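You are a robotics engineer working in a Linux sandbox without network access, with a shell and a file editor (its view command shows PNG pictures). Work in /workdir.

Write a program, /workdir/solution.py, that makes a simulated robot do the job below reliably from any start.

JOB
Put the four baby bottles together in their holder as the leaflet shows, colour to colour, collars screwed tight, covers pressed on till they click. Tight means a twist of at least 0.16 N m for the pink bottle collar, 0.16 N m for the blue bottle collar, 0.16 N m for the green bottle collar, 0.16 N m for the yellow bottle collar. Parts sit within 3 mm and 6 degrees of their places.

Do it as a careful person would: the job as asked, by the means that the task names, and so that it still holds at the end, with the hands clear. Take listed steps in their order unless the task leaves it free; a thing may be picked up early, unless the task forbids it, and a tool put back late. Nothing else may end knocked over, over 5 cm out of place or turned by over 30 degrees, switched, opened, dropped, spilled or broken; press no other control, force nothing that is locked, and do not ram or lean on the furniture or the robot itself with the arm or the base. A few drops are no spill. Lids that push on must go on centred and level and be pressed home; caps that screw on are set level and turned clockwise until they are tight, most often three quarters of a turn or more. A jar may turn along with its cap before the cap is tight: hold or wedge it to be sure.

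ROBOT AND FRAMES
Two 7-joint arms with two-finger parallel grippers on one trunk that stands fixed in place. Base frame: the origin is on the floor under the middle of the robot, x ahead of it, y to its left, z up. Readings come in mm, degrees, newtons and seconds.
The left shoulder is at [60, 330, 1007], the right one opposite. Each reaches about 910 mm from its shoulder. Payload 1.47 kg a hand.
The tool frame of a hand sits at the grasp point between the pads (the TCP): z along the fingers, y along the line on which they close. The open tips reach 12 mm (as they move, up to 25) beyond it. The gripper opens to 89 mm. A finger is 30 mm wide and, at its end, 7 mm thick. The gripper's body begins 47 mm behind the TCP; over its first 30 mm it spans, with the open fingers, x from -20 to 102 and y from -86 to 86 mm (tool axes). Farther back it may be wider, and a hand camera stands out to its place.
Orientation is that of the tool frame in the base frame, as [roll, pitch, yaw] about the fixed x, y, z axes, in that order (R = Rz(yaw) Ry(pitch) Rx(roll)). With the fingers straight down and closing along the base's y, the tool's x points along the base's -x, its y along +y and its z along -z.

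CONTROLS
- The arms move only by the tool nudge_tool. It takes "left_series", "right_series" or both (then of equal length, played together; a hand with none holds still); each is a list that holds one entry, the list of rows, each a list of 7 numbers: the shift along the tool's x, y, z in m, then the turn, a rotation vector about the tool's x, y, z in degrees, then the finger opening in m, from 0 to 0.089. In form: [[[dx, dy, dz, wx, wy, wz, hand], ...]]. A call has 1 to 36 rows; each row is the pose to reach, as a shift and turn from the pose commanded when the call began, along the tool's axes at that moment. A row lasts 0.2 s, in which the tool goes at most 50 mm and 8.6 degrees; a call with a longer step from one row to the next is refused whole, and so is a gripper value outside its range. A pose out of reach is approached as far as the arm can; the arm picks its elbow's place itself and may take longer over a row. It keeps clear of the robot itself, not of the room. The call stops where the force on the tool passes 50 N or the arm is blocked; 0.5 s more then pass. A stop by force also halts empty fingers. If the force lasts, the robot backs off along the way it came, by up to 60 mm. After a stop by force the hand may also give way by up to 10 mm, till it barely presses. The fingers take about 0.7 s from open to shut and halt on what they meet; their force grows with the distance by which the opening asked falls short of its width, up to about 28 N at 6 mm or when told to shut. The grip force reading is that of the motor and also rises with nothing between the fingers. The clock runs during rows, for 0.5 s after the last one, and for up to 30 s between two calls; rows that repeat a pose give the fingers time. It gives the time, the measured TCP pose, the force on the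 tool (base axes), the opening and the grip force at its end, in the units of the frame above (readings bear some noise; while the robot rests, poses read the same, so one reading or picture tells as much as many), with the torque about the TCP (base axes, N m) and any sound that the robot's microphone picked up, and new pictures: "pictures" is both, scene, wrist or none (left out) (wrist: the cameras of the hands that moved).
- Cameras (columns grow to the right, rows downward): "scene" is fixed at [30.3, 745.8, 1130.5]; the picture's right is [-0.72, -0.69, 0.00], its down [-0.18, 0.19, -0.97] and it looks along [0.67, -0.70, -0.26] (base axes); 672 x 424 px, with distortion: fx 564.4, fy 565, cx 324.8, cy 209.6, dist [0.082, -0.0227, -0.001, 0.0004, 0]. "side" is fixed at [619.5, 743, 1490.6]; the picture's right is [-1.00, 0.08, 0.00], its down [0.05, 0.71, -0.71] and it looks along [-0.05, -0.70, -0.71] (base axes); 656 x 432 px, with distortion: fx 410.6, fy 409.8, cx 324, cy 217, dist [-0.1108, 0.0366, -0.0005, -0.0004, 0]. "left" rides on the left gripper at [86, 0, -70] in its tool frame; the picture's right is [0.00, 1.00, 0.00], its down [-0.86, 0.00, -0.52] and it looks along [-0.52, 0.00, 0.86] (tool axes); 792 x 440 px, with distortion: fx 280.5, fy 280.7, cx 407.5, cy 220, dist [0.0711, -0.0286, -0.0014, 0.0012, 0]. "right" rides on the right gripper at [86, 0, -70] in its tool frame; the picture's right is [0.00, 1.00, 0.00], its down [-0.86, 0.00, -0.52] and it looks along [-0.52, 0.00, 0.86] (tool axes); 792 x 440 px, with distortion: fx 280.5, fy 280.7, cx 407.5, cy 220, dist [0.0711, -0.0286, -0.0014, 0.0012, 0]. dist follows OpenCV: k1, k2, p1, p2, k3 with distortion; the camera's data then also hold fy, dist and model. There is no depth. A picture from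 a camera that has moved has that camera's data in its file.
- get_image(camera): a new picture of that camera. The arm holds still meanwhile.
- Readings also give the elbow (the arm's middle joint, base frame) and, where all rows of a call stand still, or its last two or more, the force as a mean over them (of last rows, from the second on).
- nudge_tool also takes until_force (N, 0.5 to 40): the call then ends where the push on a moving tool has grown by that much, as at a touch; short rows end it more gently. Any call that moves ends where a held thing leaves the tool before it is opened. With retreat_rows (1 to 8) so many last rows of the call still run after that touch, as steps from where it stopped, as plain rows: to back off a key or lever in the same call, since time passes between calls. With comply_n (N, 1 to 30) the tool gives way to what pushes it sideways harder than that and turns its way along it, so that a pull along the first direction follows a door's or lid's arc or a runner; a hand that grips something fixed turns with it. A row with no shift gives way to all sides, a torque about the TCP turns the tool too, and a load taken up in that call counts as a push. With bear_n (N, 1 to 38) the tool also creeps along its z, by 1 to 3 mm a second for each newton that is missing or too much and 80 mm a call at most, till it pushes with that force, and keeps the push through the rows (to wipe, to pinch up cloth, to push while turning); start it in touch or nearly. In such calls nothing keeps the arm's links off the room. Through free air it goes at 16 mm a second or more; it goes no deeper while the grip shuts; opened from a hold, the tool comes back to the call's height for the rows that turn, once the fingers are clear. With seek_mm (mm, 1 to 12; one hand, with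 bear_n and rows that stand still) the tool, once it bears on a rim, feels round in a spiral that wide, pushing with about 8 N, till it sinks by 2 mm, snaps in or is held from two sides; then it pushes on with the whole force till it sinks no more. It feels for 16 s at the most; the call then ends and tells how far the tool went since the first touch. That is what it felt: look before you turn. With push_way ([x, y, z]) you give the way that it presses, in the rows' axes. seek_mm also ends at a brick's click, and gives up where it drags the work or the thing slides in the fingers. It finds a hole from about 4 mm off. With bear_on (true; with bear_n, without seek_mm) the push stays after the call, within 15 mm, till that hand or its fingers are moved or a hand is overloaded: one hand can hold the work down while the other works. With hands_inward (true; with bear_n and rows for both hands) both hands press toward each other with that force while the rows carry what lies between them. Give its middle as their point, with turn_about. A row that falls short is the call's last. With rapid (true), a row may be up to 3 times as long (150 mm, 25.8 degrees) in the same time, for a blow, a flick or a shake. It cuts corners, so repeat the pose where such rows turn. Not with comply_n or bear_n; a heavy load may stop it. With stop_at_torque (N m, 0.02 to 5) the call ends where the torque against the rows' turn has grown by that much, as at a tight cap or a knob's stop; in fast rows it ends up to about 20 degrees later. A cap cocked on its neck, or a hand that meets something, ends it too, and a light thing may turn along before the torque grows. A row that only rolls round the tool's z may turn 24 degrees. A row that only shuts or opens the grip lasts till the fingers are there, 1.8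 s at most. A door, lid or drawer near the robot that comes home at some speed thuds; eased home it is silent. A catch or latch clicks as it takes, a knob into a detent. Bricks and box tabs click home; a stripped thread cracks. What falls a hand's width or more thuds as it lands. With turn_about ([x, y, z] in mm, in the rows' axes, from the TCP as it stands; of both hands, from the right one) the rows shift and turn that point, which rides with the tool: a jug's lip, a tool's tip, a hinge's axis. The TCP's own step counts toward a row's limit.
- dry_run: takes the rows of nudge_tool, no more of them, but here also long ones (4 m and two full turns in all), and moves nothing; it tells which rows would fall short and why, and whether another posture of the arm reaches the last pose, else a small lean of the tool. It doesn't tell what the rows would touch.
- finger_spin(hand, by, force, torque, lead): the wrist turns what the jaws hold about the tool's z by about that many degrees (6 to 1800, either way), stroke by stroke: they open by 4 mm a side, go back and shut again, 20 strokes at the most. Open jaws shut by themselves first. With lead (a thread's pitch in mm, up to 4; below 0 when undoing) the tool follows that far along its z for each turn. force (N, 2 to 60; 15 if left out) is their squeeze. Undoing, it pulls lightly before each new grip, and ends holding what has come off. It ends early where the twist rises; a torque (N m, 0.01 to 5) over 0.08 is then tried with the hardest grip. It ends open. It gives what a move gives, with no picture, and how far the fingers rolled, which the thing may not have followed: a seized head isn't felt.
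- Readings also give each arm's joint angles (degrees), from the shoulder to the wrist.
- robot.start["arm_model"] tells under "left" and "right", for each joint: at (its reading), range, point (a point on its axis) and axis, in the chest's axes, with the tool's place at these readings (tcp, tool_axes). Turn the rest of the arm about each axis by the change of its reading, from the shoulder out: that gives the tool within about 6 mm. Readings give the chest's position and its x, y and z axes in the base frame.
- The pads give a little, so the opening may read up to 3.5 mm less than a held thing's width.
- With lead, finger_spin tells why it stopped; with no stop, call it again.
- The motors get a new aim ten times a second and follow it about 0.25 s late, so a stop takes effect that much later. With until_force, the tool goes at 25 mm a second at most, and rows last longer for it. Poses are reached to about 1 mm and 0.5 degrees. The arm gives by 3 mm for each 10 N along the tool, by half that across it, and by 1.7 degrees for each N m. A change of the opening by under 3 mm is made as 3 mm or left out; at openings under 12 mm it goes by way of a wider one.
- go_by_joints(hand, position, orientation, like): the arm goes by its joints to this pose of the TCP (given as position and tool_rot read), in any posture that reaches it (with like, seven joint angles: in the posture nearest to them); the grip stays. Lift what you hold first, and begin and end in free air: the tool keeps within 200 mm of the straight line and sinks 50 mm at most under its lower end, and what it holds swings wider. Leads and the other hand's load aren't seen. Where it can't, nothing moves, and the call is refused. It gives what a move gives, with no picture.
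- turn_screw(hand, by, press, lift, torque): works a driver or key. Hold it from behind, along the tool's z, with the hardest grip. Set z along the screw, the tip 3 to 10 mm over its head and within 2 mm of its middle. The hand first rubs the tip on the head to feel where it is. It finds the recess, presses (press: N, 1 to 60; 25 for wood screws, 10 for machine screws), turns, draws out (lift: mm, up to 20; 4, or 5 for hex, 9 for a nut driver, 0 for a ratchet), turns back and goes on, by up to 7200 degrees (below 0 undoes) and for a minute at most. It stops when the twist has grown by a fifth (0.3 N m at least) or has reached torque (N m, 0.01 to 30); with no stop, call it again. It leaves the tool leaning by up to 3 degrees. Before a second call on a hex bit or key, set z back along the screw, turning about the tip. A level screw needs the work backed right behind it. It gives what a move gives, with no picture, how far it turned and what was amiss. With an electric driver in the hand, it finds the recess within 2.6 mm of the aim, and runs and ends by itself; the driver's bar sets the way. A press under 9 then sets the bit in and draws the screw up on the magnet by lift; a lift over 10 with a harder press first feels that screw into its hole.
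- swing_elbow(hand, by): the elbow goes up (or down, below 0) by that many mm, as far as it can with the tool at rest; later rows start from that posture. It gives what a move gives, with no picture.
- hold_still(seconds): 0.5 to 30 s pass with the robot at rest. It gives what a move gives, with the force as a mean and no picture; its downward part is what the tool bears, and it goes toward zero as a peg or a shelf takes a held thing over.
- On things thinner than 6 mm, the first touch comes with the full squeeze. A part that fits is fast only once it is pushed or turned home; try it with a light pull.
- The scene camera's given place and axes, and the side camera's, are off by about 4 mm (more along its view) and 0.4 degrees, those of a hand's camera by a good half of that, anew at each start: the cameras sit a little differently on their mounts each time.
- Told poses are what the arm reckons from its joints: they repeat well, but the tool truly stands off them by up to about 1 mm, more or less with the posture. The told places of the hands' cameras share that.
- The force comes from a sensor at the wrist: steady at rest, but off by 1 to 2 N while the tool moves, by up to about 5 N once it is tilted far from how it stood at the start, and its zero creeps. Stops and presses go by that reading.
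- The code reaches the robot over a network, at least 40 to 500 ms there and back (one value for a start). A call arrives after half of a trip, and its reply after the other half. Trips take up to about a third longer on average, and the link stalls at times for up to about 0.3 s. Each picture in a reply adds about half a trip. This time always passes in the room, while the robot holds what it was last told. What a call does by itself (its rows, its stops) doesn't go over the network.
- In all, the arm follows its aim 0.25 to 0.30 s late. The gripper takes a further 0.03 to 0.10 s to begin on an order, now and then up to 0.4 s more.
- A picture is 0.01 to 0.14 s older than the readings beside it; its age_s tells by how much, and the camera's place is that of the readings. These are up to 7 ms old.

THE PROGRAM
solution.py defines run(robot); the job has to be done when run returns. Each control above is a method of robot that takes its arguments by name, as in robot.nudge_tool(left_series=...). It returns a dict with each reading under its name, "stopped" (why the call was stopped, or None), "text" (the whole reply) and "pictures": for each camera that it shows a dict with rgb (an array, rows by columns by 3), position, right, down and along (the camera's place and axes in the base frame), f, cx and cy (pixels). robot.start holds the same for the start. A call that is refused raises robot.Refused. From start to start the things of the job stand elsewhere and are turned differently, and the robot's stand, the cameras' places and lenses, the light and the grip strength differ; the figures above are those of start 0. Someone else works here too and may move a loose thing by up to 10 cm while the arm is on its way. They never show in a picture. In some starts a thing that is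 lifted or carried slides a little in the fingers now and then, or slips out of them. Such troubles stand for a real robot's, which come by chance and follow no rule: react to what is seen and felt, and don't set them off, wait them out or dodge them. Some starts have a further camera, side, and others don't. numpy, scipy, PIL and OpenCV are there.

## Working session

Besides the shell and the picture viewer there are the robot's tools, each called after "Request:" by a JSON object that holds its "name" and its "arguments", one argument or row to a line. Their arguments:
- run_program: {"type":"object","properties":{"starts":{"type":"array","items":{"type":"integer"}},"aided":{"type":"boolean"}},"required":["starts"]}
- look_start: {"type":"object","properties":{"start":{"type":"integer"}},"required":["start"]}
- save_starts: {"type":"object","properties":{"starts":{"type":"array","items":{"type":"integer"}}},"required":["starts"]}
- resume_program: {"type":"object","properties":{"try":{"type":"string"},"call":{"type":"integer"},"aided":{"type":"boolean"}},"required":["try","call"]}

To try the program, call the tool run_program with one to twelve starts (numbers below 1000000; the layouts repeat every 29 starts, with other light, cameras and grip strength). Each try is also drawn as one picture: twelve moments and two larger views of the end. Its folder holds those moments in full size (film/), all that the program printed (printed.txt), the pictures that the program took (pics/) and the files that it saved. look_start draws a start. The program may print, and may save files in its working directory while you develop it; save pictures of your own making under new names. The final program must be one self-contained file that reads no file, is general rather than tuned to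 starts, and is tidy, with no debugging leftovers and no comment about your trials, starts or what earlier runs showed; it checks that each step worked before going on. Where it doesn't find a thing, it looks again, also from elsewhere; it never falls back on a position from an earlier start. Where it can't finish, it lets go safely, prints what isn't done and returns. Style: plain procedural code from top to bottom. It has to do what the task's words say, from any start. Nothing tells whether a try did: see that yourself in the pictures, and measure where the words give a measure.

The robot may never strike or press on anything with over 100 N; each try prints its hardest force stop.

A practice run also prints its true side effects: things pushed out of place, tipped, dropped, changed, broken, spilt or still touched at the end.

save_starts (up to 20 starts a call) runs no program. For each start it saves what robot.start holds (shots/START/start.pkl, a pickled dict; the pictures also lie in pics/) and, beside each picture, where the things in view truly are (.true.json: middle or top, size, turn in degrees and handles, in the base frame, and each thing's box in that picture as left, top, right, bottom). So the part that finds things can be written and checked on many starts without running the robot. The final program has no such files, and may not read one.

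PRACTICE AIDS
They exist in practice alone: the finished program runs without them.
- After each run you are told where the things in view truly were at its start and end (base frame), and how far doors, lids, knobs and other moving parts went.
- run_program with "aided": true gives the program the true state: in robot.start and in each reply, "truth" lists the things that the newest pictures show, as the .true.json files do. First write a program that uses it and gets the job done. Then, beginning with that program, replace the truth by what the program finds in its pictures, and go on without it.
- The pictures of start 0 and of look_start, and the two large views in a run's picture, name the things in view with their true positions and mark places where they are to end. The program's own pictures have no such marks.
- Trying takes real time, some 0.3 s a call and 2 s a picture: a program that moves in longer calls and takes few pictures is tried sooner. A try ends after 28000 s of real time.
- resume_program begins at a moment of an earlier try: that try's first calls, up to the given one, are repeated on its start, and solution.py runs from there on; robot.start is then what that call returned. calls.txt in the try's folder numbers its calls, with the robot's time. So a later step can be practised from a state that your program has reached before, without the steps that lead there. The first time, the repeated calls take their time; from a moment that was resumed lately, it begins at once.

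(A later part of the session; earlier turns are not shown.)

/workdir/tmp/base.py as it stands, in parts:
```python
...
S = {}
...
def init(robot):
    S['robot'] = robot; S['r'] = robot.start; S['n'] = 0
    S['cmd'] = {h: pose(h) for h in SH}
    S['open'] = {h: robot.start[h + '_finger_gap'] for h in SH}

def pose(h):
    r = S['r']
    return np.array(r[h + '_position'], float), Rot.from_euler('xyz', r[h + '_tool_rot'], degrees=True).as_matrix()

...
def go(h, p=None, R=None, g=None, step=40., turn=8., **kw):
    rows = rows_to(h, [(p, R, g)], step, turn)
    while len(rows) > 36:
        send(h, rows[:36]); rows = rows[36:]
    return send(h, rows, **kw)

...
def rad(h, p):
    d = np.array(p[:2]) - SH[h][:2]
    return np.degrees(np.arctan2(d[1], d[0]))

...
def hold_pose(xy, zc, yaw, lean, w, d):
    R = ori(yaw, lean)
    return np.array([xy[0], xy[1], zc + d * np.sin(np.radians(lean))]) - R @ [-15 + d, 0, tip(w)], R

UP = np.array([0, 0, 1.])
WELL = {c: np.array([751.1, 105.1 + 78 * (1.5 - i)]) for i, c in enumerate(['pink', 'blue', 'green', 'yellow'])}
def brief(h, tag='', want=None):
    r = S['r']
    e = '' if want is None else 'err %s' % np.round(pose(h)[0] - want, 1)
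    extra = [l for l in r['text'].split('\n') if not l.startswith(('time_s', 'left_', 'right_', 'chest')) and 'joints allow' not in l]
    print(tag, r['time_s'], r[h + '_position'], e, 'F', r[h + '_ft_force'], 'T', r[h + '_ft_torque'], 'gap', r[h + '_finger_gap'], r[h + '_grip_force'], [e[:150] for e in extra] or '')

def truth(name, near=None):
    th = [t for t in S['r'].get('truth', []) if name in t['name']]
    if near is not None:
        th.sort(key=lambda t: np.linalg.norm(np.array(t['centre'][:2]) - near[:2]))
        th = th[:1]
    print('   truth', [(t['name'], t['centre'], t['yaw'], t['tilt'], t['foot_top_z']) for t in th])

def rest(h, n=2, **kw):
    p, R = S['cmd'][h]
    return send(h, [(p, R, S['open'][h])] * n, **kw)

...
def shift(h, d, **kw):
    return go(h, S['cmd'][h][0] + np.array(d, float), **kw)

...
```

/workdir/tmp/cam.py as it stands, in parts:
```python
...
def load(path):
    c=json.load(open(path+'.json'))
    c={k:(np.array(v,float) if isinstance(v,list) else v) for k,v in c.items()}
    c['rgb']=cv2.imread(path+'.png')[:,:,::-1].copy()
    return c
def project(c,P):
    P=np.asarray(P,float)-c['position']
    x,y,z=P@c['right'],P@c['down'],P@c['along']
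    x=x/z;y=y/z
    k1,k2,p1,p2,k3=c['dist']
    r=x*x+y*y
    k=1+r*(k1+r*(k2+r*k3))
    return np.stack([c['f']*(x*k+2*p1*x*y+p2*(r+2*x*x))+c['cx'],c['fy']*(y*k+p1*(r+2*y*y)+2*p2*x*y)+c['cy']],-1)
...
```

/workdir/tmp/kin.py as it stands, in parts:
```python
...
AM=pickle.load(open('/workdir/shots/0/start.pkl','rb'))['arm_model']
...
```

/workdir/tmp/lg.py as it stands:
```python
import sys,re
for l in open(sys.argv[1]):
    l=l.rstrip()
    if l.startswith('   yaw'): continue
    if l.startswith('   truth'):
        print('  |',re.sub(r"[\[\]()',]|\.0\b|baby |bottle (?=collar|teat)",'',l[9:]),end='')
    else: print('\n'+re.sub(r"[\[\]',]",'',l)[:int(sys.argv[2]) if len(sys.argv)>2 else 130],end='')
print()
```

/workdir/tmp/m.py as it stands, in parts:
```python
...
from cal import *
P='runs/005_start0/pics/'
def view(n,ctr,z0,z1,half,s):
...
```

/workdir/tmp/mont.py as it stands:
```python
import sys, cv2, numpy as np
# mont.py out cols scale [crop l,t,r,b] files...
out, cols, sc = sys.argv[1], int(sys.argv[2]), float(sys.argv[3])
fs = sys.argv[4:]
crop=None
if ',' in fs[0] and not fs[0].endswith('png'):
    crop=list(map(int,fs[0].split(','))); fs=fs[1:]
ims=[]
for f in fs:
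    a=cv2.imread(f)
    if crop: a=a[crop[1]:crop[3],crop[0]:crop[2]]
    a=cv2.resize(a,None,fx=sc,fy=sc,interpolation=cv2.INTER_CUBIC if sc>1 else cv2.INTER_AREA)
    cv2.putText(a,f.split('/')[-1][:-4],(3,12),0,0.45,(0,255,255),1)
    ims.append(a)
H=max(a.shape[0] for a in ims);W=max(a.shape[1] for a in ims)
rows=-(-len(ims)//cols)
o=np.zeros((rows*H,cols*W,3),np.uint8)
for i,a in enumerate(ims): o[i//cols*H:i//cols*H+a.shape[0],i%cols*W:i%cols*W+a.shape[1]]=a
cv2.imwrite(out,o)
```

```bash
cd /workdir; python3 tmp/lg.py runs/014_start0/printed.txt 175 | cut -c1-260
```

```text
shut 12.9 624.6 322.6 808.2 err -0.1 -0.4  0.6 F 0.0 -0.4 1.8 T 0.07 0.02 0.01 gap 50.4 27.8
green baby (1.5 0) 22.1 751.4 66.1 835.8 err  1.6 -0.5 23.2 F 0.2 0.1 -0.6 T -0.01 0.04 0.0 gap 50.4 28.2  | green bottle 753 65 817 -95 0 768 866
   seek 25.9 750.0 66.9 813.2 err 0.2 0.3 0.6 F 0.1 0.0 -0.2 T -0.02 -0.02 0.01 gap 50.4 27.6 the left tool went since the first touch: -0.5 0.4 -21.9 stopped in row 3 (left h  | green bottle 752 65 794 -95 0 745 843
       "left joints allow a turn about the tools z of: 200.0 -190.0" the left tool went since the first touch: -0.5 0.4 -21.9 stopped in row 3 (left hand): it sank and bears a
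green baby (0 1.5) 34.7 750.6 67.8 813.2 err 0.8 1.2 0.6 F -0.1 -0.1 -0.2 T 0.02 0.0 -0.01 gap 50.4 27.6  | green bottle 752 67 794 -95 0 745 843
green baby (-2 0) 43.4 748.0 66.8 813.0 err -1.8  0.2  0.4 F 2.3 -0.4 -0.4 T 0.04 -0.06 0.0 gap 50.4 27.7  | green bottle 750 65 794 -95 0 745 843
green baby (0 -2) 51.0 749.2 65.8 835.8 err -0.6 -0.8 23.2 F 0.3 0.4 0.5 T 0.07 0.0 0.01 gap 50.4 28.0  | green bottle 751 64 817 -95 0 767 866
   seek 54.4 749.5 66.3 813.1 err -0.3 -0.3  0.5 F -0.1 0.1 -0.2 T 0.01 -0.02 0.0 gap 50.4 27.6 the left tool went since the first touch: 0.2 0.2 -22.1 stopped in row 3 (left   | green bottle 751 65 794 -95 0 745 843
       "left joints allow a turn about the tools z of: 200.0 -190.0" the left tool went since the first touch: 0.2 0.2 -22.1 stopped in row 3 (left hand): it sank and bears ag
green baby (3 0) 60.5 753.0 66.6 837.4 err  3.2  0.  24.8 F -1.2 -0.7 -0.1 T -0.01 0.07 -0.01 gap 50.4 27.8  | green bottle 755 65 818 -95 0 769 867
   seek 64.8 749.7 66.6 813.4 err -0.1  0.   0.8 F 0.5 0.0 -0.4 T -0.01 0.02 0.0 gap 50.4 27.7 the left tool went since the first touch: -2.9 -0.1 -23.9 stopped in row 3 (left  | green bottle 752 65 794 -94 1 745 844
       "left joints allow a turn about the tools z of: 200.0 -190.0" the left tool went since the first touch: -2.9 -0.1 -23.9 stopped in row 3 (left hand): it sank and bears 
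green baby (0 3) 71.9 750.2 68.7 813.0 err 0.4 2.1 0.4 F 0.3 -2.0 -0.4 T -0.06 -0.05 -0.01 gap 50.4 28.0  | green bottle 752 67 794 -95 0 745 843
green baby (-3 -3) 77.8 746.6 64.2 836.6 err -3.2 -2.4 24.  F 1.0 0.1 0.4 T 0.06 -0.05 0.01 gap 50.4 28.4  | green bottle 748 63 817 -95 0 768 867
   seek 82.0 749.7 65.6 813.2 err -0.1 -1.   0.6 F 0.5 0.6 -0.1 T -0.01 0.03 -0.01 gap 50.4 27.8 the left tool went since the first touch: 2.4 0.9 -22.7 stopped in row 3 (left  | green bottle 751 65 794 -95 0 745 843
       "left joints allow a turn about the tools z of: 200.0 -190.0" the left tool went since the first touch: 2.4 0.9 -22.7 stopped in row 3 (left hand): it sank and bears ag
final 86.4 750.7 66.8 812.9 err 0.9 0.2 0.3 F 0.1 -0.2 -0.1 T 0.0 -0.01 0.01 gap 50.4 27.2 "stopped in row 9 (left hand): the force on the tool changed by as much as was asked  | green bottle 752 65 794 -95 0 745 843
shut 99.4 717.7 -121.0 837.8 err  0.  -0.9 -0.7 F 0.1 -0.4 -0.1 T 0.06 -0.01 0.04 gap 33.6 27.6
vent (1.5 0) 108.1 750.2 63.8 872.0 err  2.1 -0.6 -0.5 F -0.4 -0.3 0.3 T 0.03 0.0 0.02 gap 33.6 27.7  | vent tube 753 65 819 -72 0 785 852
vent (0 1.5) 114.4 748.9 65.6 871.8 err  0.8  1.2 -0.7 F -0.3 0.0 0.7 T -0.03 -0.01 0.0 gap 33.6 28.2  | vent tube 752 67 819 -72 0 785 852
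vent (-2 0) 121.0 745.3 64.4 872.0 err -2.8  0.  -0.5 F 0.1 -0.3 0.8 T 0.02 0.01 0.03 gap 33.6 28.1  | vent tube 749 66 819 -72 0 785 852
vent (0 -2) 127.2 748.4 62.6 871.8 err  0.3 -1.8 -0.7 F -0.3 0.1 0.5 T -0.01 -0.03 0.01 gap 33.6 28.3  | vent tube 752 64 819 -72 0 785 852
vent (3 0) 133.3 751.0 63.8 872.3 err  2.9 -0.6 -0.2 F -0.4 0.1 0.3 T -0.04 -0.02 0.0 gap 33.6 28.6  | vent tube 754 66 819 -71 1 785 853
vent (0 3) 140.8 748.7 68.3 878.8 err 0.6 3.9 6.3 F -0.1 -0.3 0.3 T 0.03 -0.01 0.03 gap 33.6 28.1  | vent tube 752 70 825 -72 0 792 859
   seek 147.0 749.5 65.0 871.7 err  1.4  0.6 -0.8 F -0.2 0.0 1.2 T 0.0 -0.01 0.01 gap 33.6 28.0 the right tool went since the first touch: 0.8 -3.7 -7.0 stopped in row 3 (righ  | vent tube 753 66 819 -73 0 785 852
       "right joints allow a turn about the tools z of: 190.0 -190.0" the right tool went since the first touch: 0.8 -3.7 -7.0 stopped in row 3 (right hand): it sank and bears
vent (-3 -3) 153.1 746.1 61.4 878.6 err -2.  -3.   6.1 F -0.1 -0.1 0.3 T 0.01 0.0 0.02 gap 33.6 27.9  | vent tube 749 63 825 -73 1 792 859
   seek 156.7 746.7 61.2 871.6 err -1.4 -3.2 -0.9 F -0.2 0.4 0.9 T -0.02 -0.08 -0.01 gap 33.6 28.1 the right tool went since the first touch: 0.4 -0.2 -7.0 stopped in row 3 (r  | vent tube 750 63 819 -74 1 785 852
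       "right joints allow a turn about the tools z of: 190.0 -190.0" the right tool went since the first touch: 0.4 -0.2 -7.0 stopped in row 3 (right hand): it sank and bears
final 159.9 748.1 65.1 871.4 err  0.   0.7 -1.1 F -0.8 0.0 2.5 T -0.02 -0.07 -0.01 gap 33.6 27.3  | vent tube 752 66 819 -74 0 785 852
shut 172.9 626.5 79.6 793.3 err -1.6 -1.2 -0.8 F -0.1 -0.1 -0.2 T 0.01 -0.02 0.01 gap 7.9 28.1
teat (1.5 0) 183.1 749.2 65.7 903.1 err  0.  -1.1  1.  F -0.3 -0.1 0.1 T 0.02 -0.01 0.0 gap 7.9 28.2  | teat 752 65 870 -102 5 848 892
teat (0 1.5) 189.2 749.9 68.5 901.8 err  0.7  1.7 -0.3 F 0.2 -0.4 -0.2 T 0.04 0.04 0.0 gap 7.9 27.6  | teat 753 68 869 -102 4 848 890
teat (-2 0) 196.6 746.4 67.4 903.2 err -2.8  0.6  1.1 F 0.0 -0.3 -0.1 T 0.05 -0.01 0.01 gap 7.9 27.9  | teat 749 66 870 -102 4 849 892
teat (0 -2) 202.7 749.1 65.4 903.4 err -0.1 -1.4  1.3 F 0.1 -0.2 -0.6 T 0.02 0.0 0.0 gap 7.9 28.0  | teat 752 64 871 -102 4 849 892
teat (3 0) 208.6 752.6 66.7 904.9 err  3.4 -0.1  2.8 F 0.4 -0.3 -0.5 T 0.05 0.05 0.0 gap 7.9 27.7  | teat 756 65 872 -102 3 851 893
teat (0 3) 214.6 748.7 69.8 901.3 err -0.5  3.  -0.8 F 0.1 -0.3 -0.3 T 0.01 -0.01 0.01 gap 7.9 28.2  | teat 752 69 869 -102 2 848 889
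teat (-3 -3) 220.8 746.2 64.1 901.2 err -3.  -2.7 -0.9 F 0.4 -0.2 -0.6 T 0.01 0.02 0.0 gap 7.9 28.4  | teat 749 63 868 -101 1 848 889
final 223.8 749.3 66.8 901.1 err  0.1 -0.  -1.  F -0.2 -0.2 2.2 T 0.01 0.02 -0.01 gap 7.9 27.9  | teat 752 65 868 -101 0 848 888
shut 233.7 546.5 74.4 768.6 err -0.2  0.7 -0.1 F 0.0 -0.3 -0.4 T 0.03 0.0 0.0 gap 47.5 27.7
pink bottle collar (1.5 0) 244.0 751.4 66.5 882.4 err  1.7 -0.1 16.2 F 0.1 -0.2 -0.6 T 0.02 0.01 0.0 gap 47.5 27.6  | pink collar 753 65 866 -89 1 853 879
pink bottle collar (0 1.5) 250.1 748.9 68.5 882.2 err -0.8  1.9 16.  F 0.0 -0.4 -0.7 T 0.05 -0.03 0.0 gap 47.5 27.9  | pink collar 751 67 866 -89 1 853 878
pink bottle collar (-2 0) 256.4 746.9 66.9 881.1 err -2.8  0.3 14.9 F 0.1 -0.5 -0.6 T 0.07 0.01 0.01 gap 47.5 28.1  | pink collar 749 66 865 -89 2 852 879
pink bottle collar (0 -2) 262.4 749.5 63.9 882.8 err -0.2 -2.7 16.6 F 0.1 -0.3 -0.5 T 0.05 0.0 -0.01 gap 47.5 27.4  | pink collar 751 63 867 -89 0 854 879
final 265.7 749.7 66.9 881.5 err  0.   0.3 15.3 F 0.0 -0.5 -0.5 T 0.06 -0.02 0.02 gap 47.5 27.8 "stopped in row 5 (left hand): the force on the tool changed by as much as was   | pink collar 751 64 845 -91 0 833 857
```

```bash
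cd /workdir; cat > tmp/e9.py <<'E'

def run(robot):
    init(robot)
    h = 'left'; S['open'][h] = 0
    b = WELL['pink']; name = 'pink bottle collar'
    p0, R = hold_pose(b, 840, rad(h, b), 15, 48, 10)
    brief(h, 'start', p0)
    for o in [(0, 0), (1.5, 0), (0, 1.5), (-2, 0), (0, -2), (3, 0), (0, 3), (-3, -3)]:
        p = p0 + [o[0], o[1], 0]
        go(h, p + 30 * UP, R); go(h, p + 22 * UP, R); rest(h, 1)
        shift(h, -17 * UP, until_force=3, step=4); rest(h, 2)
        brief(h, '%s' % (o,), p0); truth(name, b); truth('bottle teat', b); truth('pink baby')
        if pose(h)[0][2] - p0[2] > 8:
            r = rest(h, 3, bear_n=6, seek_mm=4, push_way=[float(v) for v in R.T @ -UP])
            brief(h, '   seek', p0); truth(name, b); truth('bottle teat', b); truth('pink baby')
            print('      ', [l for l in r['text'].split('\n') if not l.startswith(('time_s', 'left_', 'right_', 'chest', 'left joints'))])
        q = pose(h)[0]
        go(h, [q[0], q[1], p0[2] + 30], R); rest(h); brief(h, '   up', p0); truth(name, b); truth('bottle teat', b); truth('pink baby')
E
cat tmp/base.py tmp/e9.py > solution.py
```

```text
(no output)
```

Request:
{"name": "resume_program", "arguments": {
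  "try": "007_start0",
  "call": 250,
  "aided": true
}}

```text
start 0: the program ran to its end; ended at 444 s after 59 calls; force stops 0; side effects: bb collar pink is still touched; picture: runs/015_start0/film.png
truly, at the start (base frame, mm): pink baby bottle middle [748.0, 324.0, 789.0], turned -68.0 degrees; vent tube middle [721.0, -119.0, 784.0], turned -84.0 degrees; bottle teat middle [646.0, 198.0, 760.0], turned -98.0 degrees; blue baby bottle middle [621.0, 414.0, 789.0], turned -89.0 degrees; vent tube middle [728.0, -185.0, 784.0], turned -84.0 degrees; bottle teat middle [666.0, 138.0, 760.0], turned -83.0 degrees; green baby bottle middle [626.0, 323.0, 789.0], turned -74.0 degrees; vent tube middle [787.0, -112.0, 784.0], turned -84.0 degrees; bottle teat middle [630.0, 80.0, 760.0], turned -104.0 degrees; yellow baby bottle middle [728.0, 417.0, 789.0], turned -89.0 degrees; vent tube middle [794.0, -178.0, 784.0], turned -84.0 degrees; bottle teat middle [650.0, 15.0, 760.0], turned -108.0 degrees; pink bottle collar middle [548.0, 73.0, 752.0], turned -96.0 degrees; pink teat cover middle [647.0, -97.0, 762.0], turned -97.0 degrees; blue bottle collar middle [568.0, 218.0, 752.0], turned -117.0 degrees; blue teat cover middle [558.0, -98.0, 762.0], turned -83.0 degrees
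truly, at the end (base frame, mm): pink baby bottle middle [750.0, 221.0, 824.0], turned -77.0 degrees; vent tube middle [752.0, -12.0, 819.0], turned -78.0 degrees; bottle teat middle [750.0, 222.0, 898.0], turned -93.0 degrees; blue baby bottle middle [751.0, 144.0, 794.0], turned -112.0 degrees; vent tube middle [750.0, 221.0, 849.0], turned -54.0 degrees; bottle teat middle [752.0, 144.0, 868.0], turned -81.0 degrees; green baby bottle middle [752.0, 66.0, 794.0], turned -94.0 degrees; vent tube middle [752.0, 143.0, 819.0], turned -66.0 degrees; bottle teat middle [752.0, 66.0, 868.0], turned -103.0 degrees; yellow baby bottle middle [751.0, -12.0, 794.0], turned -123.0 degrees; vent tube middle [751.0, 67.0, 819.0], turned -66.0 degrees; bottle teat middle [751.0, -13.0, 868.0], turned -106.0 degrees; pink bottle collar middle [749.0, 221.0, 880.0], turned -82.0 degrees; pink teat cover middle [647.0, -97.0, 762.0], turned -97.0 degrees; blue bottle collar middle [568.0, 218.0, 752.0], turned -117.0 degrees; blue teat cover middle [558.0, -98.0, 762.0], turned -83.0 degrees
]']
   up 424.9 [749.0, 221.4, 890.1] err [-1.  -0.9 24.1] F [0.3, -0.3, -1.1] T [0.04, 0.02, 0.0] gap 46.8 26.0 
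   truth [('pink bottle collar', [749.0, 221.0, 875.0], -82.0, 1, [862.0, 887.0])]
   truth [('bottle teat', [750.0, 221.0, 893.0], -93.0, 1, [873.0, 913.0])]
   truth [('pink baby bottle', [750.0, 220.0, 819.0], -77.0, 1, [769.0, 869.0])]
(0, 3) 430.3 [750.1, 224.6, 872.5] err [0.1 2.3 6.5] F [0.1, -0.4, -1.0] T [0.07, 0.02, 0.01] gap 46.8 25.7 
   truth [('pink bottle collar', [751.0, 224.0, 857.0], -82.0, 1, [844.0, 870.0])]
   truth [('bottle teat', [751.0, 224.0, 875.0], -93.0, 1, [855.0, 896.0])]
   truth [('pink baby bottle', [752.0, 224.0, 801.0], -77.0, 1, [752.0, 851.0])]
   up 432.4 [750.0, 224.8, 897.2] err [-0.   2.5 31.2] F [0.4, -0.4, -1.3] T [0.05, 0.03, -0.01] gap 46.8 26.0 
   truth [('pink bottle collar', [751.0, 224.0, 882.0], -82.0, 1, [869.0, 894.0])]
   truth [('bottle teat', [751.0, 224.0, 900.0], -93.0, 1, [880.0, 920.0])]
   truth [('pink baby bottle', [752.0, 224.0, 826.0], -77.0, 1, [776.0, 876.0])]
(-3, -3) 437.2 [746.7, 219.5, 888.8] err [-3.3 -2.8 22.8] F [0.7, 1.5, 1.1] T [0.14, -0.04, 0.0] gap 46.8 26.3 
   truth [('pink bottle collar', [747.0, 219.0, 873.0], -82.0, 1, [860.0, 886.0])]
   truth [('bottle teat', [748.0, 219.0, 892.0], -93.0, 1, [871.0, 912.0])]
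   truth [('pink baby bottle', [749.0, 219.0, 818.0], -77.0, 1, [768.0, 867.0])]
   seek 441.3 [748.8, 221.5, 865.4] err [-1.2 -0.8 -0.6] F [0.3, -0.6, -0.2] T [0.11, -0.01, 0.0] gap 46.8 25.8 ['the left tool went since the first touch: [2.1, 1.6, -22.7]', 'stopped in row 3 (left hand): it sank and bears again, or is held from two sides; the commanded pose is now the measured one']
   truth [('pink bottle collar', [749.0, 221.0, 850.0], -83.0, 0, [837.0, 862.0])]
   truth [('bottle teat', [750.0, 221.0, 868.0], -94.0, 0, [848.0, 888.0])]
   truth [('pink baby bottle', [749.0, 221.0, 794.0], -77.0, 0, [745.0, 843.0])]
       ['the left tool went since the first touch: [2.1, 1.6, -22.7]', 'stopped in row 3 (left hand): it sank and bears again, or is held from two sides; the commanded pose is now the measured one']
   up 443.4 [748.7, 222.1, 895.4] err [-1.3 -0.2 29.4] F [0.3, -0.3, -1.2] T [0.04, 0.03, 0.0] gap 46.8 25.6 
   truth [('pink bottle collar', [749.0, 221.0, 880.0], -82.0, 1, [867.0, 893.0])]
   truth [('bottle teat', [750.0, 222.0, 898.0], -93.0, 1, [878.0, 919.0])]
   truth [('pink baby bottle', [750.0, 221.0, 824.0], -77.0, 1, [775.0, 874.0])]
```

```bash
cd /workdir; python3 tmp/lg.py runs/015_start0/printed.txt 330 | cut -c1-330
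```

```text
start 358.5 749.0 222.8 959.8 err -1.   0.5 93.8 F -0.1 -0.2 -0.5 T 0.02 -0.02 -0.01 gap 47.5 27.6
(0 0) 364.1 750.3 222.4 871.3 err 0.3 0.1 5.3 F 0.2 -0.4 -0.5 T 0.06 0.03 0.0 gap 47.5 27.9  | pink collar 752 222 855 -77 0 843 868  | teat 751 222 868 -94 0 848 888  | pink bottle 751 222 794 -77 0 745 843
   up 366.1 750.5 222.8 896.3 err  0.5  0.5 30.3 F -0.1 -0.2 -0.5 T 0.03 -0.01 0.0 gap 47.5 27.7  | pink collar 752 222 880 -77 0 868 893  | teat 751 222 868 -94 0 848 888  | pink bottle 751 222 794 -77 0 745 843
(1.5 0) 371.2 752.1 223.0 882.3 err  2.1  0.7 16.3 F 0.1 -0.2 -0.5 T 0.03 -0.01 -0.02 gap 47.5 28.4  | pink collar 753 222 866 -77 1 853 879  | teat 752 222 868 -93 0 848 888  | pink bottle 752 222 794 -77 0 745 843
   seek 374.4 752.4 223.0 866.4 err 2.4 0.7 0.4 F 0.1 -0.1 0.1 T 0.0 -0.01 0.0 gap 47.2 27.9 the left tool went since the first touch: -0.4 0.4 -14.1 stopped in row 3 (left hand): it sank and bears again or is held from two sides; the commanded pose is now the measured one  | pink collar 754 222 850 -77 1 837 863  | teat 755 222
       the left tool went since the first touch: -0.4 0.4 -14.1 stopped in row 3 (left hand): it sank and bears again or is held from two sides; the commanded pose is now the measured one
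   up 376.3 752.3 223.4 895.8 err  2.3  1.1 29.8 F 0.0 -0.4 -0.9 T 0.06 -0.01 0.0 gap 47.2 27.6  | pink collar 753 222 880 -78 2 866 893  | teat 755 222 898 -93 2 877 918  | pink bottle 752 223 824 -77 2 774 874
(0 1.5) 381.6 750.7 223.9 871.0 err 0.7 1.6 5.  F 0.5 -0.8 -1.1 T 0.02 0.01 -0.01 gap 47.2 26.9  | pink collar 752 223 855 -78 1 842 868  | teat 753 223 873 -93 1 853 894  | pink bottle 751 223 799 -77 1 749 849
   up 383.6 750.7 224.1 895.6 err  0.7  1.8 29.6 F 0.1 -0.3 -1.2 T 0.04 0.0 -0.01 gap 47.2 27.3  | pink collar 752 223 879 -78 1 867 892  | teat 753 223 898 -93 1 877 918  | pink bottle 751 224 824 -77 1 774 874
(-2 0) 388.8 747.9 222.4 870.4 err -2.1  0.1  4.4 F 0.4 -0.4 -1.1 T 0.06 0.0 -0.01 gap 47.2 27.6  | pink collar 749 222 854 -78 0 842 867  | teat 750 222 873 -94 0 853 893  | pink bottle 749 222 799 -77 0 749 848
   up 390.8 747.8 222.5 895.9 err -2.2  0.2 29.9 F 0.0 -0.3 -1.1 T 0.04 -0.01 -0.01 gap 47.2 27.4  | pink collar 749 222 880 -78 0 867 892  | teat 750 222 898 -94 0 878 918  | pink bottle 749 222 824 -77 0 775 873
(0 -2) 396.0 749.7 220.9 871.0 err -0.3 -1.4  5.  F 0.2 0.5 -1.2 T 0.09 0.01 -0.01 gap 47.2 27.4  | pink collar 751 220 855 -78 0 842 867  | teat 752 220 873 -94 0 853 893  | pink bottle 751 220 799 -77 0 750 848
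   up 398.1 749.4 221.1 895.9 err -0.6 -1.2 29.9 F 0.5 -0.4 -1.3 T 0.05 0.06 0.0 gap 47.2 27.4  | pink collar 751 220 880 -78 0 867 892  | teat 751 220 898 -94 0 878 918  | pink bottle 751 220 824 -77 0 775 873
(3 0) 402.8 752.8 222.7 888.1 err  2.8  0.4 22.1 F 0.3 -0.4 -1.2 T 0.06 0.04 0.0 gap 47.2 27.7  | pink collar 754 222 872 -78 1 859 885  | teat 755 222 890 -94 1 870 911  | pink bottle 753 222 816 -77 1 767 866
   seek 421.4 750.1 221.7 865.2 err  0.1 -0.6 -0.8 F 1.1 -0.2 4.3 T 0.03 -0.07 -0.01 gap 46.8 25.5 the left tool went since the first touch: -2.4 -0.9 -1.1  | pink collar 751 221 850 -80 0 837 862  | teat 752 221 868 -91 0 848 888  | pink bottle 751 221 794 -75 0 745 843
       the left tool went since the first touch: -2.4 -0.9 -1.1
   up 424.9 749.0 221.4 890.1 err -1.  -0.9 24.1 F 0.3 -0.3 -1.1 T 0.04 0.02 0.0 gap 46.8 26.0  | pink collar 749 221 875 -82 1 862 887  | teat 750 221 893 -93 1 873 913  | pink bottle 750 220 819 -77 1 769 869
(0 3) 430.3 750.1 224.6 872.5 err 0.1 2.3 6.5 F 0.1 -0.4 -1.0 T 0.07 0.02 0.01 gap 46.8 25.7  | pink collar 751 224 857 -82 1 844 870  | teat 751 224 875 -93 1 855 896  | pink bottle 752 224 801 -77 1 752 851
   up 432.4 750.0 224.8 897.2 err -0.   2.5 31.2 F 0.4 -0.4 -1.3 T 0.05 0.03 -0.01 gap 46.8 26.0  | pink collar 751 224 882 -82 1 869 894  | teat 751 224 900 -93 1 880 920  | pink bottle 752 224 826 -77 1 776 876
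(-3 -3) 437.2 746.7 219.5 888.8 err -3.3 -2.8 22.8 F 0.7 1.5 1.1 T 0.14 -0.04 0.0 gap 46.8 26.3  | pink collar 747 219 873 -82 1 860 886  | teat 748 219 892 -93 1 871 912  | pink bottle 749 219 818 -77 1 768 867
   seek 441.3 748.8 221.5 865.4 err -1.2 -0.8 -0.6 F 0.3 -0.6 -0.2 T 0.11 -0.01 0.0 gap 46.8 25.8 the left tool went since the first touch: 2.1 1.6 -22.7 stopped in row 3 (left hand): it sank and bears again or is held from two sides; the commanded pose is now the measured one  | pink collar 749 221 850 -83 0 837 862  | teat 750
       the left tool went since the first touch: 2.1 1.6 -22.7 stopped in row 3 (left hand): it sank and bears again or is held from two sides; the commanded pose is now the measured one
   up 443.4 748.7 222.1 895.4 err -1.3 -0.2 29.4 F 0.3 -0.3 -1.2 T 0.04 0.03 0.0 gap 46.8 25.6  | pink collar 749 221 880 -82 1 867 893  | teat 750 222 898 -93 1 878 919  | pink bottle 750 221 824 -77 1 775 874
```

```bash
cd /workdir
python3 tmp/lg.py runs/012_start0/printed.txt 135 | cut -c1-230 | tail -32
```

```text
bear 20 tz -0.006 492.0 756.7 223.7 880.7  F -4.2 1.3 19.4 T 0.13 0.28 -0.02 gap 40.8 27.9  | pink bottle 752 220 795 167 1 745 844 pink collar 753 220 847 143 1 834 860
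turn tz 0.019 493.9 757.7 221.6 880.4  F -3.3 1.6 18.2 T 0.16 0.22 0.01 gap 40.8 27.6  | pink bottle 752 220 794 166 1 745 844 pink collar 753 220 847 120 1 834 860
turn tz -0.004 495.7 757.9 220.3 879.8  F -3.1 1.7 19.3 T 0.11 0.17 -0.01 gap 40.8 27.8  | pink bottle 752 220 794 165 1 745 844 pink collar 753 220 846 98 1 834 859
turn tz -0.007 497.5 757.0 218.9 879.1  F -1.8 3.1 19.1 T 0.3 0.02 -0.02 gap 40.8 27.7  | pink bottle 752 220 794 164 0 745 843 pink collar 752 220 846 76 0 834 859
turn tz 0.014 499.4 755.5 217.9 878.6  F -0.2 3.3 19.4 T 0.31 0.05 0.0 gap 40.8 28.2  | pink bottle 752 221 794 164 0 745 843 pink collar 752 221 846 54 0 834 858
bear 1 tz -0.002 501.6 753.2 217.7 878.8  F 3.4 1.3 0.3 T 0.32 -0.36 -0.02 gap 40.8 27.4  | pink bottle 750 220 794 167 0 745 843 pink collar 750 220 846 54 0 833 858
up 503.5 752.2 219.4 879.8 err -0.5 -0.7 -0.8 F 0.2 -0.5 -0.4 T 0.06 0.03 -0.02 gap 58.0 0.0
regrip tz 0.009 508.1 753.6 223.1 880.5  F -0.1 -0.5 -0.6 T 0.09 0.01 0.01 gap 40.8 28.1  | pink bottle 750 221 794 166 0 745 843 pink collar 750 220 846 53 0 833 858
bear 25 tz -0.028 510.4 757.6 222.9 880.4  F -4.9 1.3 24.4 T 0.11 0.27 -0.04 gap 40.8 27.8  | pink bottle 753 220 795 166 2 745 844 pink collar 755 220 846 53 2 833 860
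turn tz 0.021 512.2 758.6 220.8 880.3  F -4.8 2.3 24.7 T 0.07 0.29 0.01 gap 40.8 28.1  | pink bottle 754 220 795 165 2 745 845 pink collar 755 219 846 31 2 833 859
turn tz 0.033 514.1 757.4 220.1 878.9  F -4.7 3.5 24.7 T 0.27 0.25 0.02 gap 40.4 28.0  | pink bottle 753 220 794 165 1 745 844 pink collar 753 220 846 8 1 833 858
turn tz 0.042 516.1 757.0 218.8 878.5  F -3.9 4.2 25.1 T 0.39 0.23 0.03 gap 40.4 28.1  | pink bottle 753 220 794 165 1 745 844 pink collar 753 220 845 -14 1 833 858
turn tz 0.023 517.9 755.6 217.8 878.3  F -2.3 5.1 25.1 T 0.33 0.15 0.01 gap 40.4 28.2  | pink bottle 753 220 794 165 1 745 844 pink collar 753 220 845 -36 1 833 858
bear 1 tz 0.000 520.1 752.9 217.7 878.1  F 3.4 3.0 1.6 T 0.37 -0.46 -0.02 gap 40.4 27.5  | pink bottle 750 220 794 168 0 745 843 pink collar 750 220 845 -36 0 833 858
up 522.5 750.0 216.6 878.6 err -2.7 -3.5 -2.  F 0.4 -0.2 -0.3 T 0.03 0.03 -0.03 gap 58.0 0.1
regrip tz 0.001 527.1 750.1 219.7 878.5  F 0.0 -0.6 -0.3 T 0.06 0.02 0.0 gap 40.8 27.3  | pink bottle 750 220 794 168 1 745 844 pink collar 750 220 845 -36 1 833 858
bear 30 tz -0.051 529.4 752.8 220.4 878.3  F -8.9 2.6 30.0 T 0.36 0.51 -0.04 gap 40.8 28.2  | pink bottle 752 220 794 168 1 745 844 pink collar 753 220 845 -37 1 833 858
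turn tz 0.043 531.2 752.7 220.4 877.9  F -7.3 3.3 29.4 T 0.28 0.37 0.05 gap 40.8 28.0  | pink bottle 753 220 794 167 1 745 844 pink collar 753 220 845 -58 1 832 858
turn tz 0.221 533.1 753.3 222.2 877.7  F -6.8 4.7 30.2 T 0.43 0.29 0.21 gap 40.8 27.9  | pink bottle 753 222 794 161 1 745 844 pink collar 753 222 845 -80 1 832 858
turn tz 0.211 534.9 753.0 223.2 877.7  F -8.4 6.2 30.6 T 0.48 0.26 0.19 gap 40.8 27.8  | pink bottle 753 223 794 142 1 745 844 pink collar 753 222 845 -102 1 832 858
turn tz 0.280 536.7 753.4 222.5 877.7  F -9.2 7.1 31.7 T 0.49 0.36 0.26 gap 40.8 28.1  | pink bottle 753 222 795 121 1 745 844 pink collar 753 222 845 -124 1 832 858
bear 1 tz 0.002 539.0 751.1 221.4 877.9  F 2.4 3.5 2.1 T 0.39 -0.32 0.0 gap 40.8 28.1  | pink bottle 750 221 794 120 1 745 844 pink collar 751 220 845 -125 1 833 858
up 541.3 750.3 215.5 878.3 err -2.4 -4.6 -2.3 F 0.0 -0.4 -0.5 T 0.05 -0.01 -0.01 gap 58.0 0.1
regrip tz -0.011 545.1 751.4 219.9 878.5  F -0.4 0.6 0.1 T 0.19 0.05 -0.01 gap 40.8 27.6  | pink bottle 752 220 794 119 1 745 844 pink collar 752 220 845 -126 1 833 858
bear 36 tz 0.058 547.6 753.7 220.4 878.3  F -13.7 4.3 36.5 T 0.52 0.65 0.07 gap 40.8 28.5  | pink bottle 753 221 794 119 1 745 844 pink collar 754 221 845 -126 1 832 858
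turn tz 0.426 549.5 753.4 222.9 878.0  F -12.3 7.0 35.8 T 0.63 0.58 0.4 gap 40.8 28.0  | pink bottle 753 223 794 99 1 745 844 pink collar 754 223 845 -147 1 832 858
turn tz 0.276 551.3 754.3 222.9 878.0  F -12.3 8.1 37.0 T 0.7 0.64 0.24 gap 40.8 28.2  | pink bottle 753 223 795 78 2 745 845 pink collar 755 222 845 -169 2 832 859
turn tz 0.250 553.1 755.3 221.0 878.5  F -10.6 7.6 37.3 T 0.65 0.43 0.23 gap 40.8 28.4  | pink bottle 753 222 795 56 3 745 846 pink collar 756 220 846 168 3 832 860
turn tz 0.370 555.0 755.1 219.6 878.7  F -8.6 7.9 35.8 T 0.57 0.45 0.36 gap 40.8 28.1  | pink bottle 753 221 795 36 4 745 846 pink collar 755 219 846 146 4 832 860
bear 1 tz 0.014 557.2 752.6 219.2 878.8  F 2.8 3.8 1.6 T 0.46 -0.33 0.0 gap 40.8 27.7  | pink bottle 751 220 795 35 3 745 845 pink collar 753 218 846 145 3 832 860
up 559.5 750.3 215.9 878.4 err -2.4 -4.2 -2.2 F 0.1 -0.4 -0.2 T 0.05 0.01 0.0 gap 58.0 0.0
regrip tz -0.001 563.3 751.6 216.9 881.5  F -0.1 -0.6 3.7 T 0.0 0.03 0.0 gap 39.6 27.5  | pink bottle 750 220 796 36 5 744 847 pink collar 750 216 846 147 5 832 861
```

```bash
cd /workdir; python3 - <<'E'
import sys; sys.path.insert(0,'tmp')
from kin import *
np.set_printoptions(suppress=True,precision=1,linewidth=200)
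for h in ('left','right'):
    m=AM[h]
    print(h,m['range'])
    for p,a in zip(m['point'],m['axis']): print(np.array(p),np.round(a,2))
    print(m['tcp'],m['tool_axes'])
    z=np.array(m['tool_axes'][2]); t=np.array(m['tcp']); p6=np.array(m['point'][5]); d=t-p6
    print('L',d@z,'off',np.linalg.norm(d-(d@z)*z), 'p6-p4',np.linalg.norm(p6-m['point'][3]),'p4-p2',np.linalg.norm(np.array(m['point'][3])-m['point'][1]))
for s in range(29):
    d=pickle.load(open(f'shots/{s}/start.pkl','rb'));print(s,d['chest position'],np.round(d['chest axes'][0],3),d['arm_model']['left']['point'][1],d['left_position'],d['right_position'])
E
```

```text
left [[-175.0, 175.0], [-116.0, 118.0], [-175.0, 175.0], [-3.0, 181.0], [-175.0, 175.0], [-95.0, 178.0], [-175.0, 175.0]]
[ 60. 330.   0.] [ 0.  0. -1.]
[ 60. 330.   0.] [1.  0.1 0. ]
[ 53.  479.1 252.1] [ 0.  -0.5 -0.9]
[100.8 461.1 264.1] [ 0.4  0.8 -0.5]
[409.3 293.6 253. ] [-0.8  0.6  0.2]
[409.3 293.6 253. ] [0.6 0.8 0. ]
[472.1 250.6 156.1] [-0.  0.  1.]
[472.2, 250.5, 6.3] [[-1.0, -0.0012, -0.001], [-0.0012, 1.0, -0.0005], [0.001, -0.0005, -1.0]]
L 246.78445 off 75.97645271005649 p6-p4 351.2146209940583 p4-p2 297.65862997736184
right [[-175.0, 175.0], [-116.0, 118.0], [-175.0, 175.0], [-3.0, 181.0], [-175.0, 175.0], [-95.0, 178.0], [-175.0, 175.0]]
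[  60. -330.    0.] [0. 0. 1.]
[  60. -330.    0.] [-1.   0.1  0. ]
[  47.4 -435.4  273.1] [-0.  -0.4  0.9]
[  92.1 -410.4  284.8] [-0.5  0.8  0.3]
[ 375.2 -208.3  236.5] [ 0.7  0.6 -0.3]
[ 375.2 -208.3  236.5] [-0.6  0.8  0. ]
[ 433.8 -160.1  139.4] [-0. -0. -1.]
[433.6, -160.2, -10.4] [[-1.0, -0.0002, 0.0013], [-0.0002, 1.0, -0.0008], [-0.0013, -0.0008, -1.0]]
L 246.78560000000002 off 76.03150358199173 p6-p4 351.17361802960085 p4-p2 297.6669447553759
0 [-0.0, -0.0, 1007.1] [1. 0. 0.] [60.0, 330.0, 0.0] [472.1, 250.4, 1013.3] [433.6, -160.3, 996.6]
1 [0.1, 0.1, 1007.0] [1. 0. 0.] [60.0, 330.0, 0.0] [389.0, 251.2, 1076.2] [439.7, -144.0, 1043.3]
2 [0.2, 0.0, 1006.9] [1. 0. 0.] [60.0, 330.0, 0.0] [455.4, 257.0, 1053.7] [434.3, -159.2, 1028.2]
3 [-0.1, 0.0, 1007.0] [1. 0. 0.] [60.0, 330.0, 0.0] [461.4, 270.7, 1001.8] [444.6, -128.5, 1030.8]
4 [0.2, -0.1, 1006.9] [1. 0. 0.] [60.0, 330.0, 0.0] [402.0, 228.8, 1054.9] [436.5, -154.6, 1053.4]
5 [0.0, 0.1, 1007.0] [1. 0. 0.] [60.0, 330.0, 0.0] [429.7, 171.3, 1043.7] [440.6, -142.5, 1065.5]
6 [-0.0, 0.1, 1007.1] [1. 0. 0.] [60.0, 330.0, 0.0] [397.9, 235.0, 1062.9] [365.7, -139.4, 1078.5]
7 [0.1, -0.1, 1007.1] [1. 0. 0.] [60.0, 330.0, 0.0] [414.4, 206.3, 1085.8] [454.8, -209.6, 1013.4]
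8 [0.0, -0.1, 1007.0] [1. 0. 0.] [60.0, 330.0, 0.0] [477.8, 238.6, 985.8] [444.1, -130.6, 1010.4]
9 [-0.1, -0.1, 1007.0] [1. 0. 0.] [60.0, 330.0, 0.0] [422.3, 189.3, 1008.8] [460.5, -655.2, 1087.6]
10 [0.3, 0.1, 1007.1] [1. 0. 0.] [60.0, 330.0, 0.0] [476.4, 241.7, 990.5] [443.4, -131.2, 985.8]
11 [-0.1, -0.3, 1007.2] [1. 0. 0.] [60.0, 330.0, 0.0] [405.6, 222.7, 1055.1] [429.9, -169.2, 1012.0]
12 [0.2, 0.1, 1007.0] [1. 0. 0.] [60.0, 330.0, 0.0] [426.3, 179.5, 1069.6] [436.9, -152.9, 1066.5]
13 [0.1, 0.1, 1007.2] [1. 0. 0.] [60.0, 330.0, 0.0] [556.2, 300.1, 1016.6] [439.9, -145.8, 1058.5]
14 [-0.2, -0.2, 1007.0] [1. 0. 0.] [60.0, 330.0, 0.0] [362.3, 148.1, 1086.6] [467.1, -647.0, 985.3]
15 [0.1, 0.0, 1007.0] [1. 0. 0.] [60.0, 330.0, 0.0] [423.9, 185.1, 1009.0] [444.3, -129.3, 1051.1]
16 [0.1, -0.0, 1007.1] [1. 0. 0.] [60.0, 330.0, 0.0] [422.7, 189.7, 1042.1] [468.3, -154.5, 1011.2]
17 [-0.2, 0.1, 1007.0] [1. 0. 0.] [60.0, 330.0, 0.0] [442.6, 238.4, 1012.2] [375.5, -577.0, 1090.3]
18 [0.0, -0.1, 1007.2] [1. 0. 0.] [60.0, 330.0, 0.0] [385.5, 255.9, 1090.0] [380.6, -570.1, 1061.0]
19 [0.1, -0.2, 1007.1] [1. 0. 0.] [60.0, 330.0, 0.0] [401.1, 230.7, 1064.9] [434.1, -161.5, 1047.5]
20 [0.2, 0.1, 1007.1] [1. 0. 0.] [60.0, 330.0, 0.0] [393.4, 245.3, 1058.1] [579.3, -233.0, 992.8]
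21 [0.0, -0.0, 1007.1] [1. 0. 0.] [60.0, 330.0, 0.0] [389.9, 248.6, 1086.3] [442.3, -137.4, 1021.1]
22 [0.0, -0.0, 1007.0] [1. 0. 0.] [60.0, 330.0, 0.0] [411.9, 210.9, 1049.4] [378.4, -101.5, 1093.5]
23 [0.1, -0.2, 1006.9] [1. 0. 0.] [60.0, 330.0, 0.0] [437.1, 250.0, 1074.3] [565.6, -218.3, 989.9]
24 [-0.1, 0.1, 1007.1] [1. 0. 0.] [60.0, 330.0, 0.0] [430.3, 169.6, 1046.7] [428.4, -174.6, 1066.3]
25 [0.0, 0.1, 1006.8] [1. 0. 0.] [60.0, 330.0, 0.0] [477.4, 256.8, 1008.2] [449.2, -111.2, 1022.8]
26 [0.2, -0.2, 1007.2] [1. 0. 0.] [60.0, 330.0, 0.0] [412.5, 210.0, 1052.6] [441.0, -141.3, 1025.3]
27 [-0.1, 0.1, 1007.0] [1. 0. 0.] [60.0, 330.0, 0.0] [428.8, 173.7, 1044.5] [438.4, -148.3, 1032.3]
28 [-0.0, -0.1, 1006.9] [1. 0. 0.] [60.0, 330.0, 0.0] [425.0, 182.7, 1060.8] [430.6, -171.1, 1023.2]
```

```bash
cd /workdir; python3 tmp/mont.py tmp/a.png 5 0.46 $(for s in $(seq 0 28); do echo shots/$s/pics/000_scene.png; done)
```

```text
(no output)
```

View /workdir/tmp/a.png

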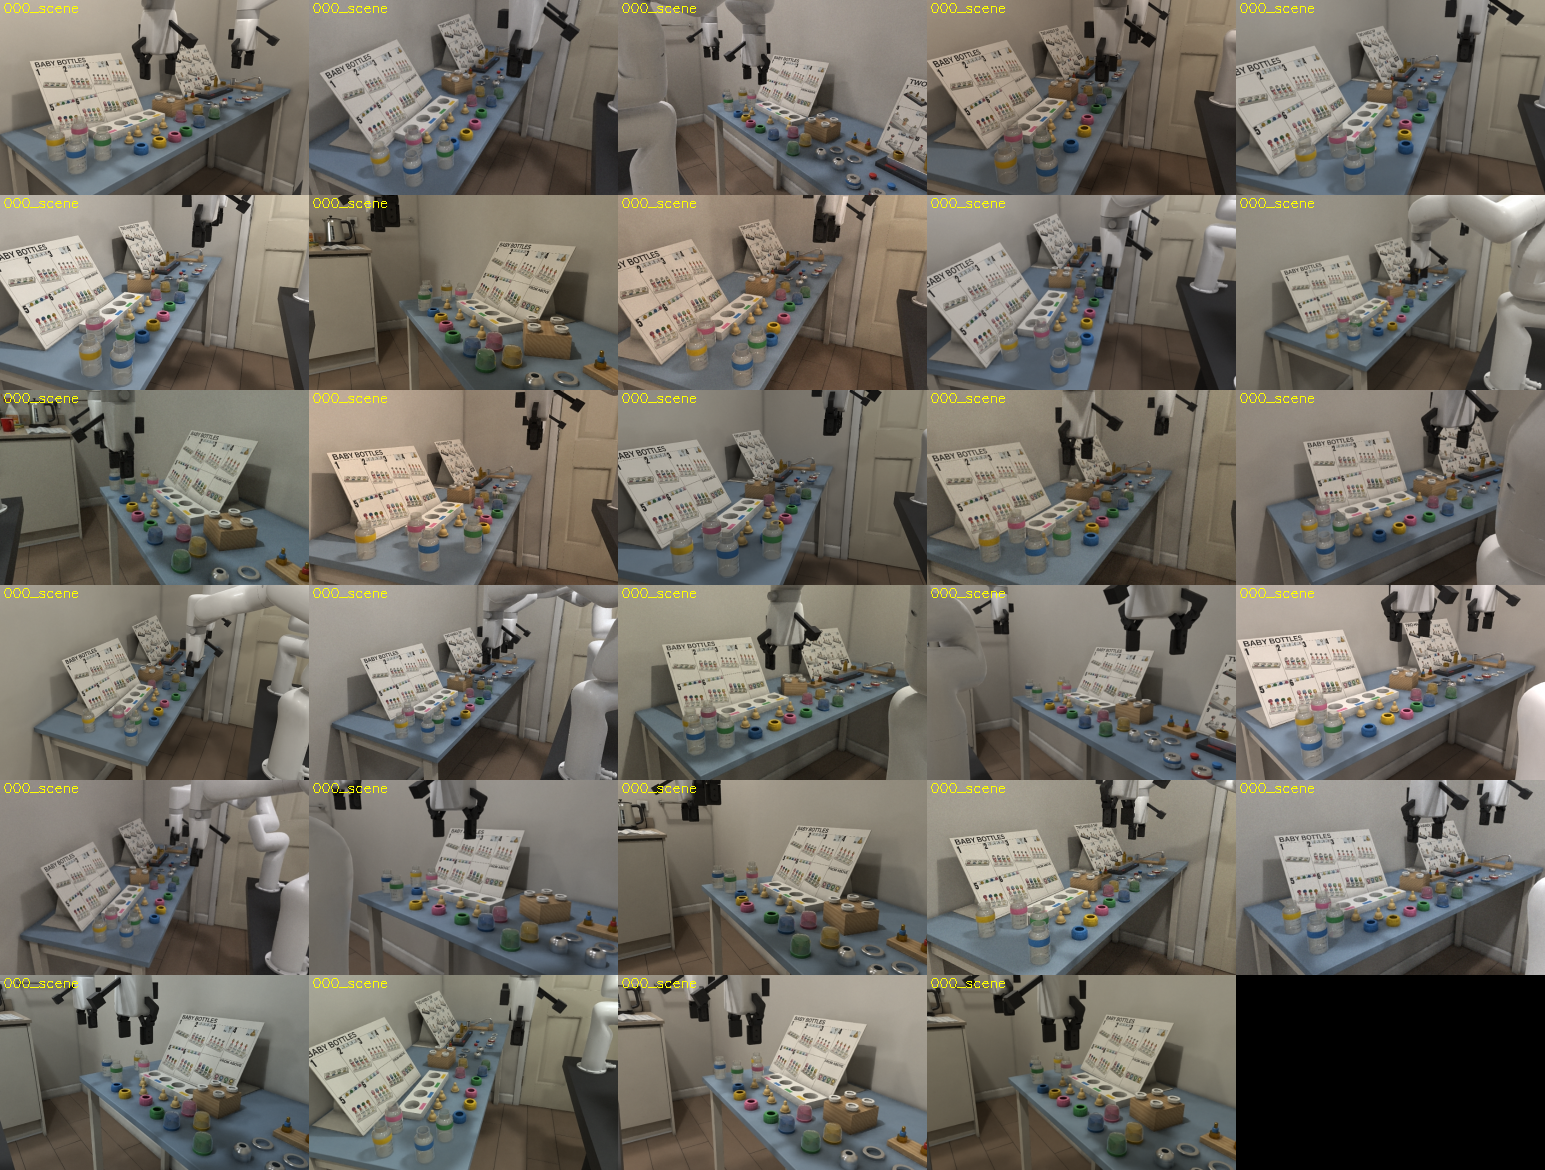

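```bash
cd /workdir; df -h . | tail -1; ls runs/014_start0 runs/014_start0/pics | head -20; python3 - <<'E'
import sys; sys.path.insert(0,'tmp')
from cam import *
from scipy.spatial.transform import Rotation as Rot
P='runs/005_start0/pics/'
out=[]
def ori(yaw,lean): return Rot.from_euler('z',yaw,degrees=True).as_matrix()@Rot.from_euler('y',-lean,degrees=True).as_matrix()@np.diag([1.,-1,-1])
for n,yaw,plane in (('026',45,'xz'),('032',-45,'yz')):
    c=load(P+n+'_scene');R=ori(yaw,0);p=np.array([300,480,1050.])
    s=3;us=np.arange(-130,150,1/s);zs=np.arange(-190,40,1/s)
    Z,U=np.meshgrid(zs,us,indexing='ij')
    T=np.stack([U,0*U,Z],-1) if plane=='xz' else np.stack([0*U,U,Z],-1)
    uv=project(c,T@R.T+p).astype(np.float32)
    im=cv2.remap(c['rgb'],uv[...,0],uv[...,1],cv2.INTER_CUBIC)[:,:,::-1]
    im=(255*(im/255.)**.55).astype(np.uint8).copy()
    for u in range(-120,150,20): cv2.line(im,(int((u+130)*s),0),(int((u+130)*s),im.shape[0]),(0,200,0),1);cv2.putText(im,str(u),(int((u+130)*s),12),0,.4,(0,0,255))
    for z in range(-180,40,20): cv2.line(im,(0,int((z+190)*s)),(im.shape[1],int((z+190)*s)),(0,200,0),1);cv2.putText(im,str(z),(0,int((z+190)*s)),0,.4,(0,0,255))
    out.append(im)
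cv2.imwrite('tmp/a.png',np.hstack(out))
E
```

```text
/dev/vda        252G  1.7G   80G   3% /
runs/014_start0:
calls.txt
film
film.png
pics
printed.txt
solution.py

runs/014_start0/pics:
000_left.json
000_left.png
000_right.json
000_right.png
000_scene.json
000_scene.png
000_side.json
000_side.png
```

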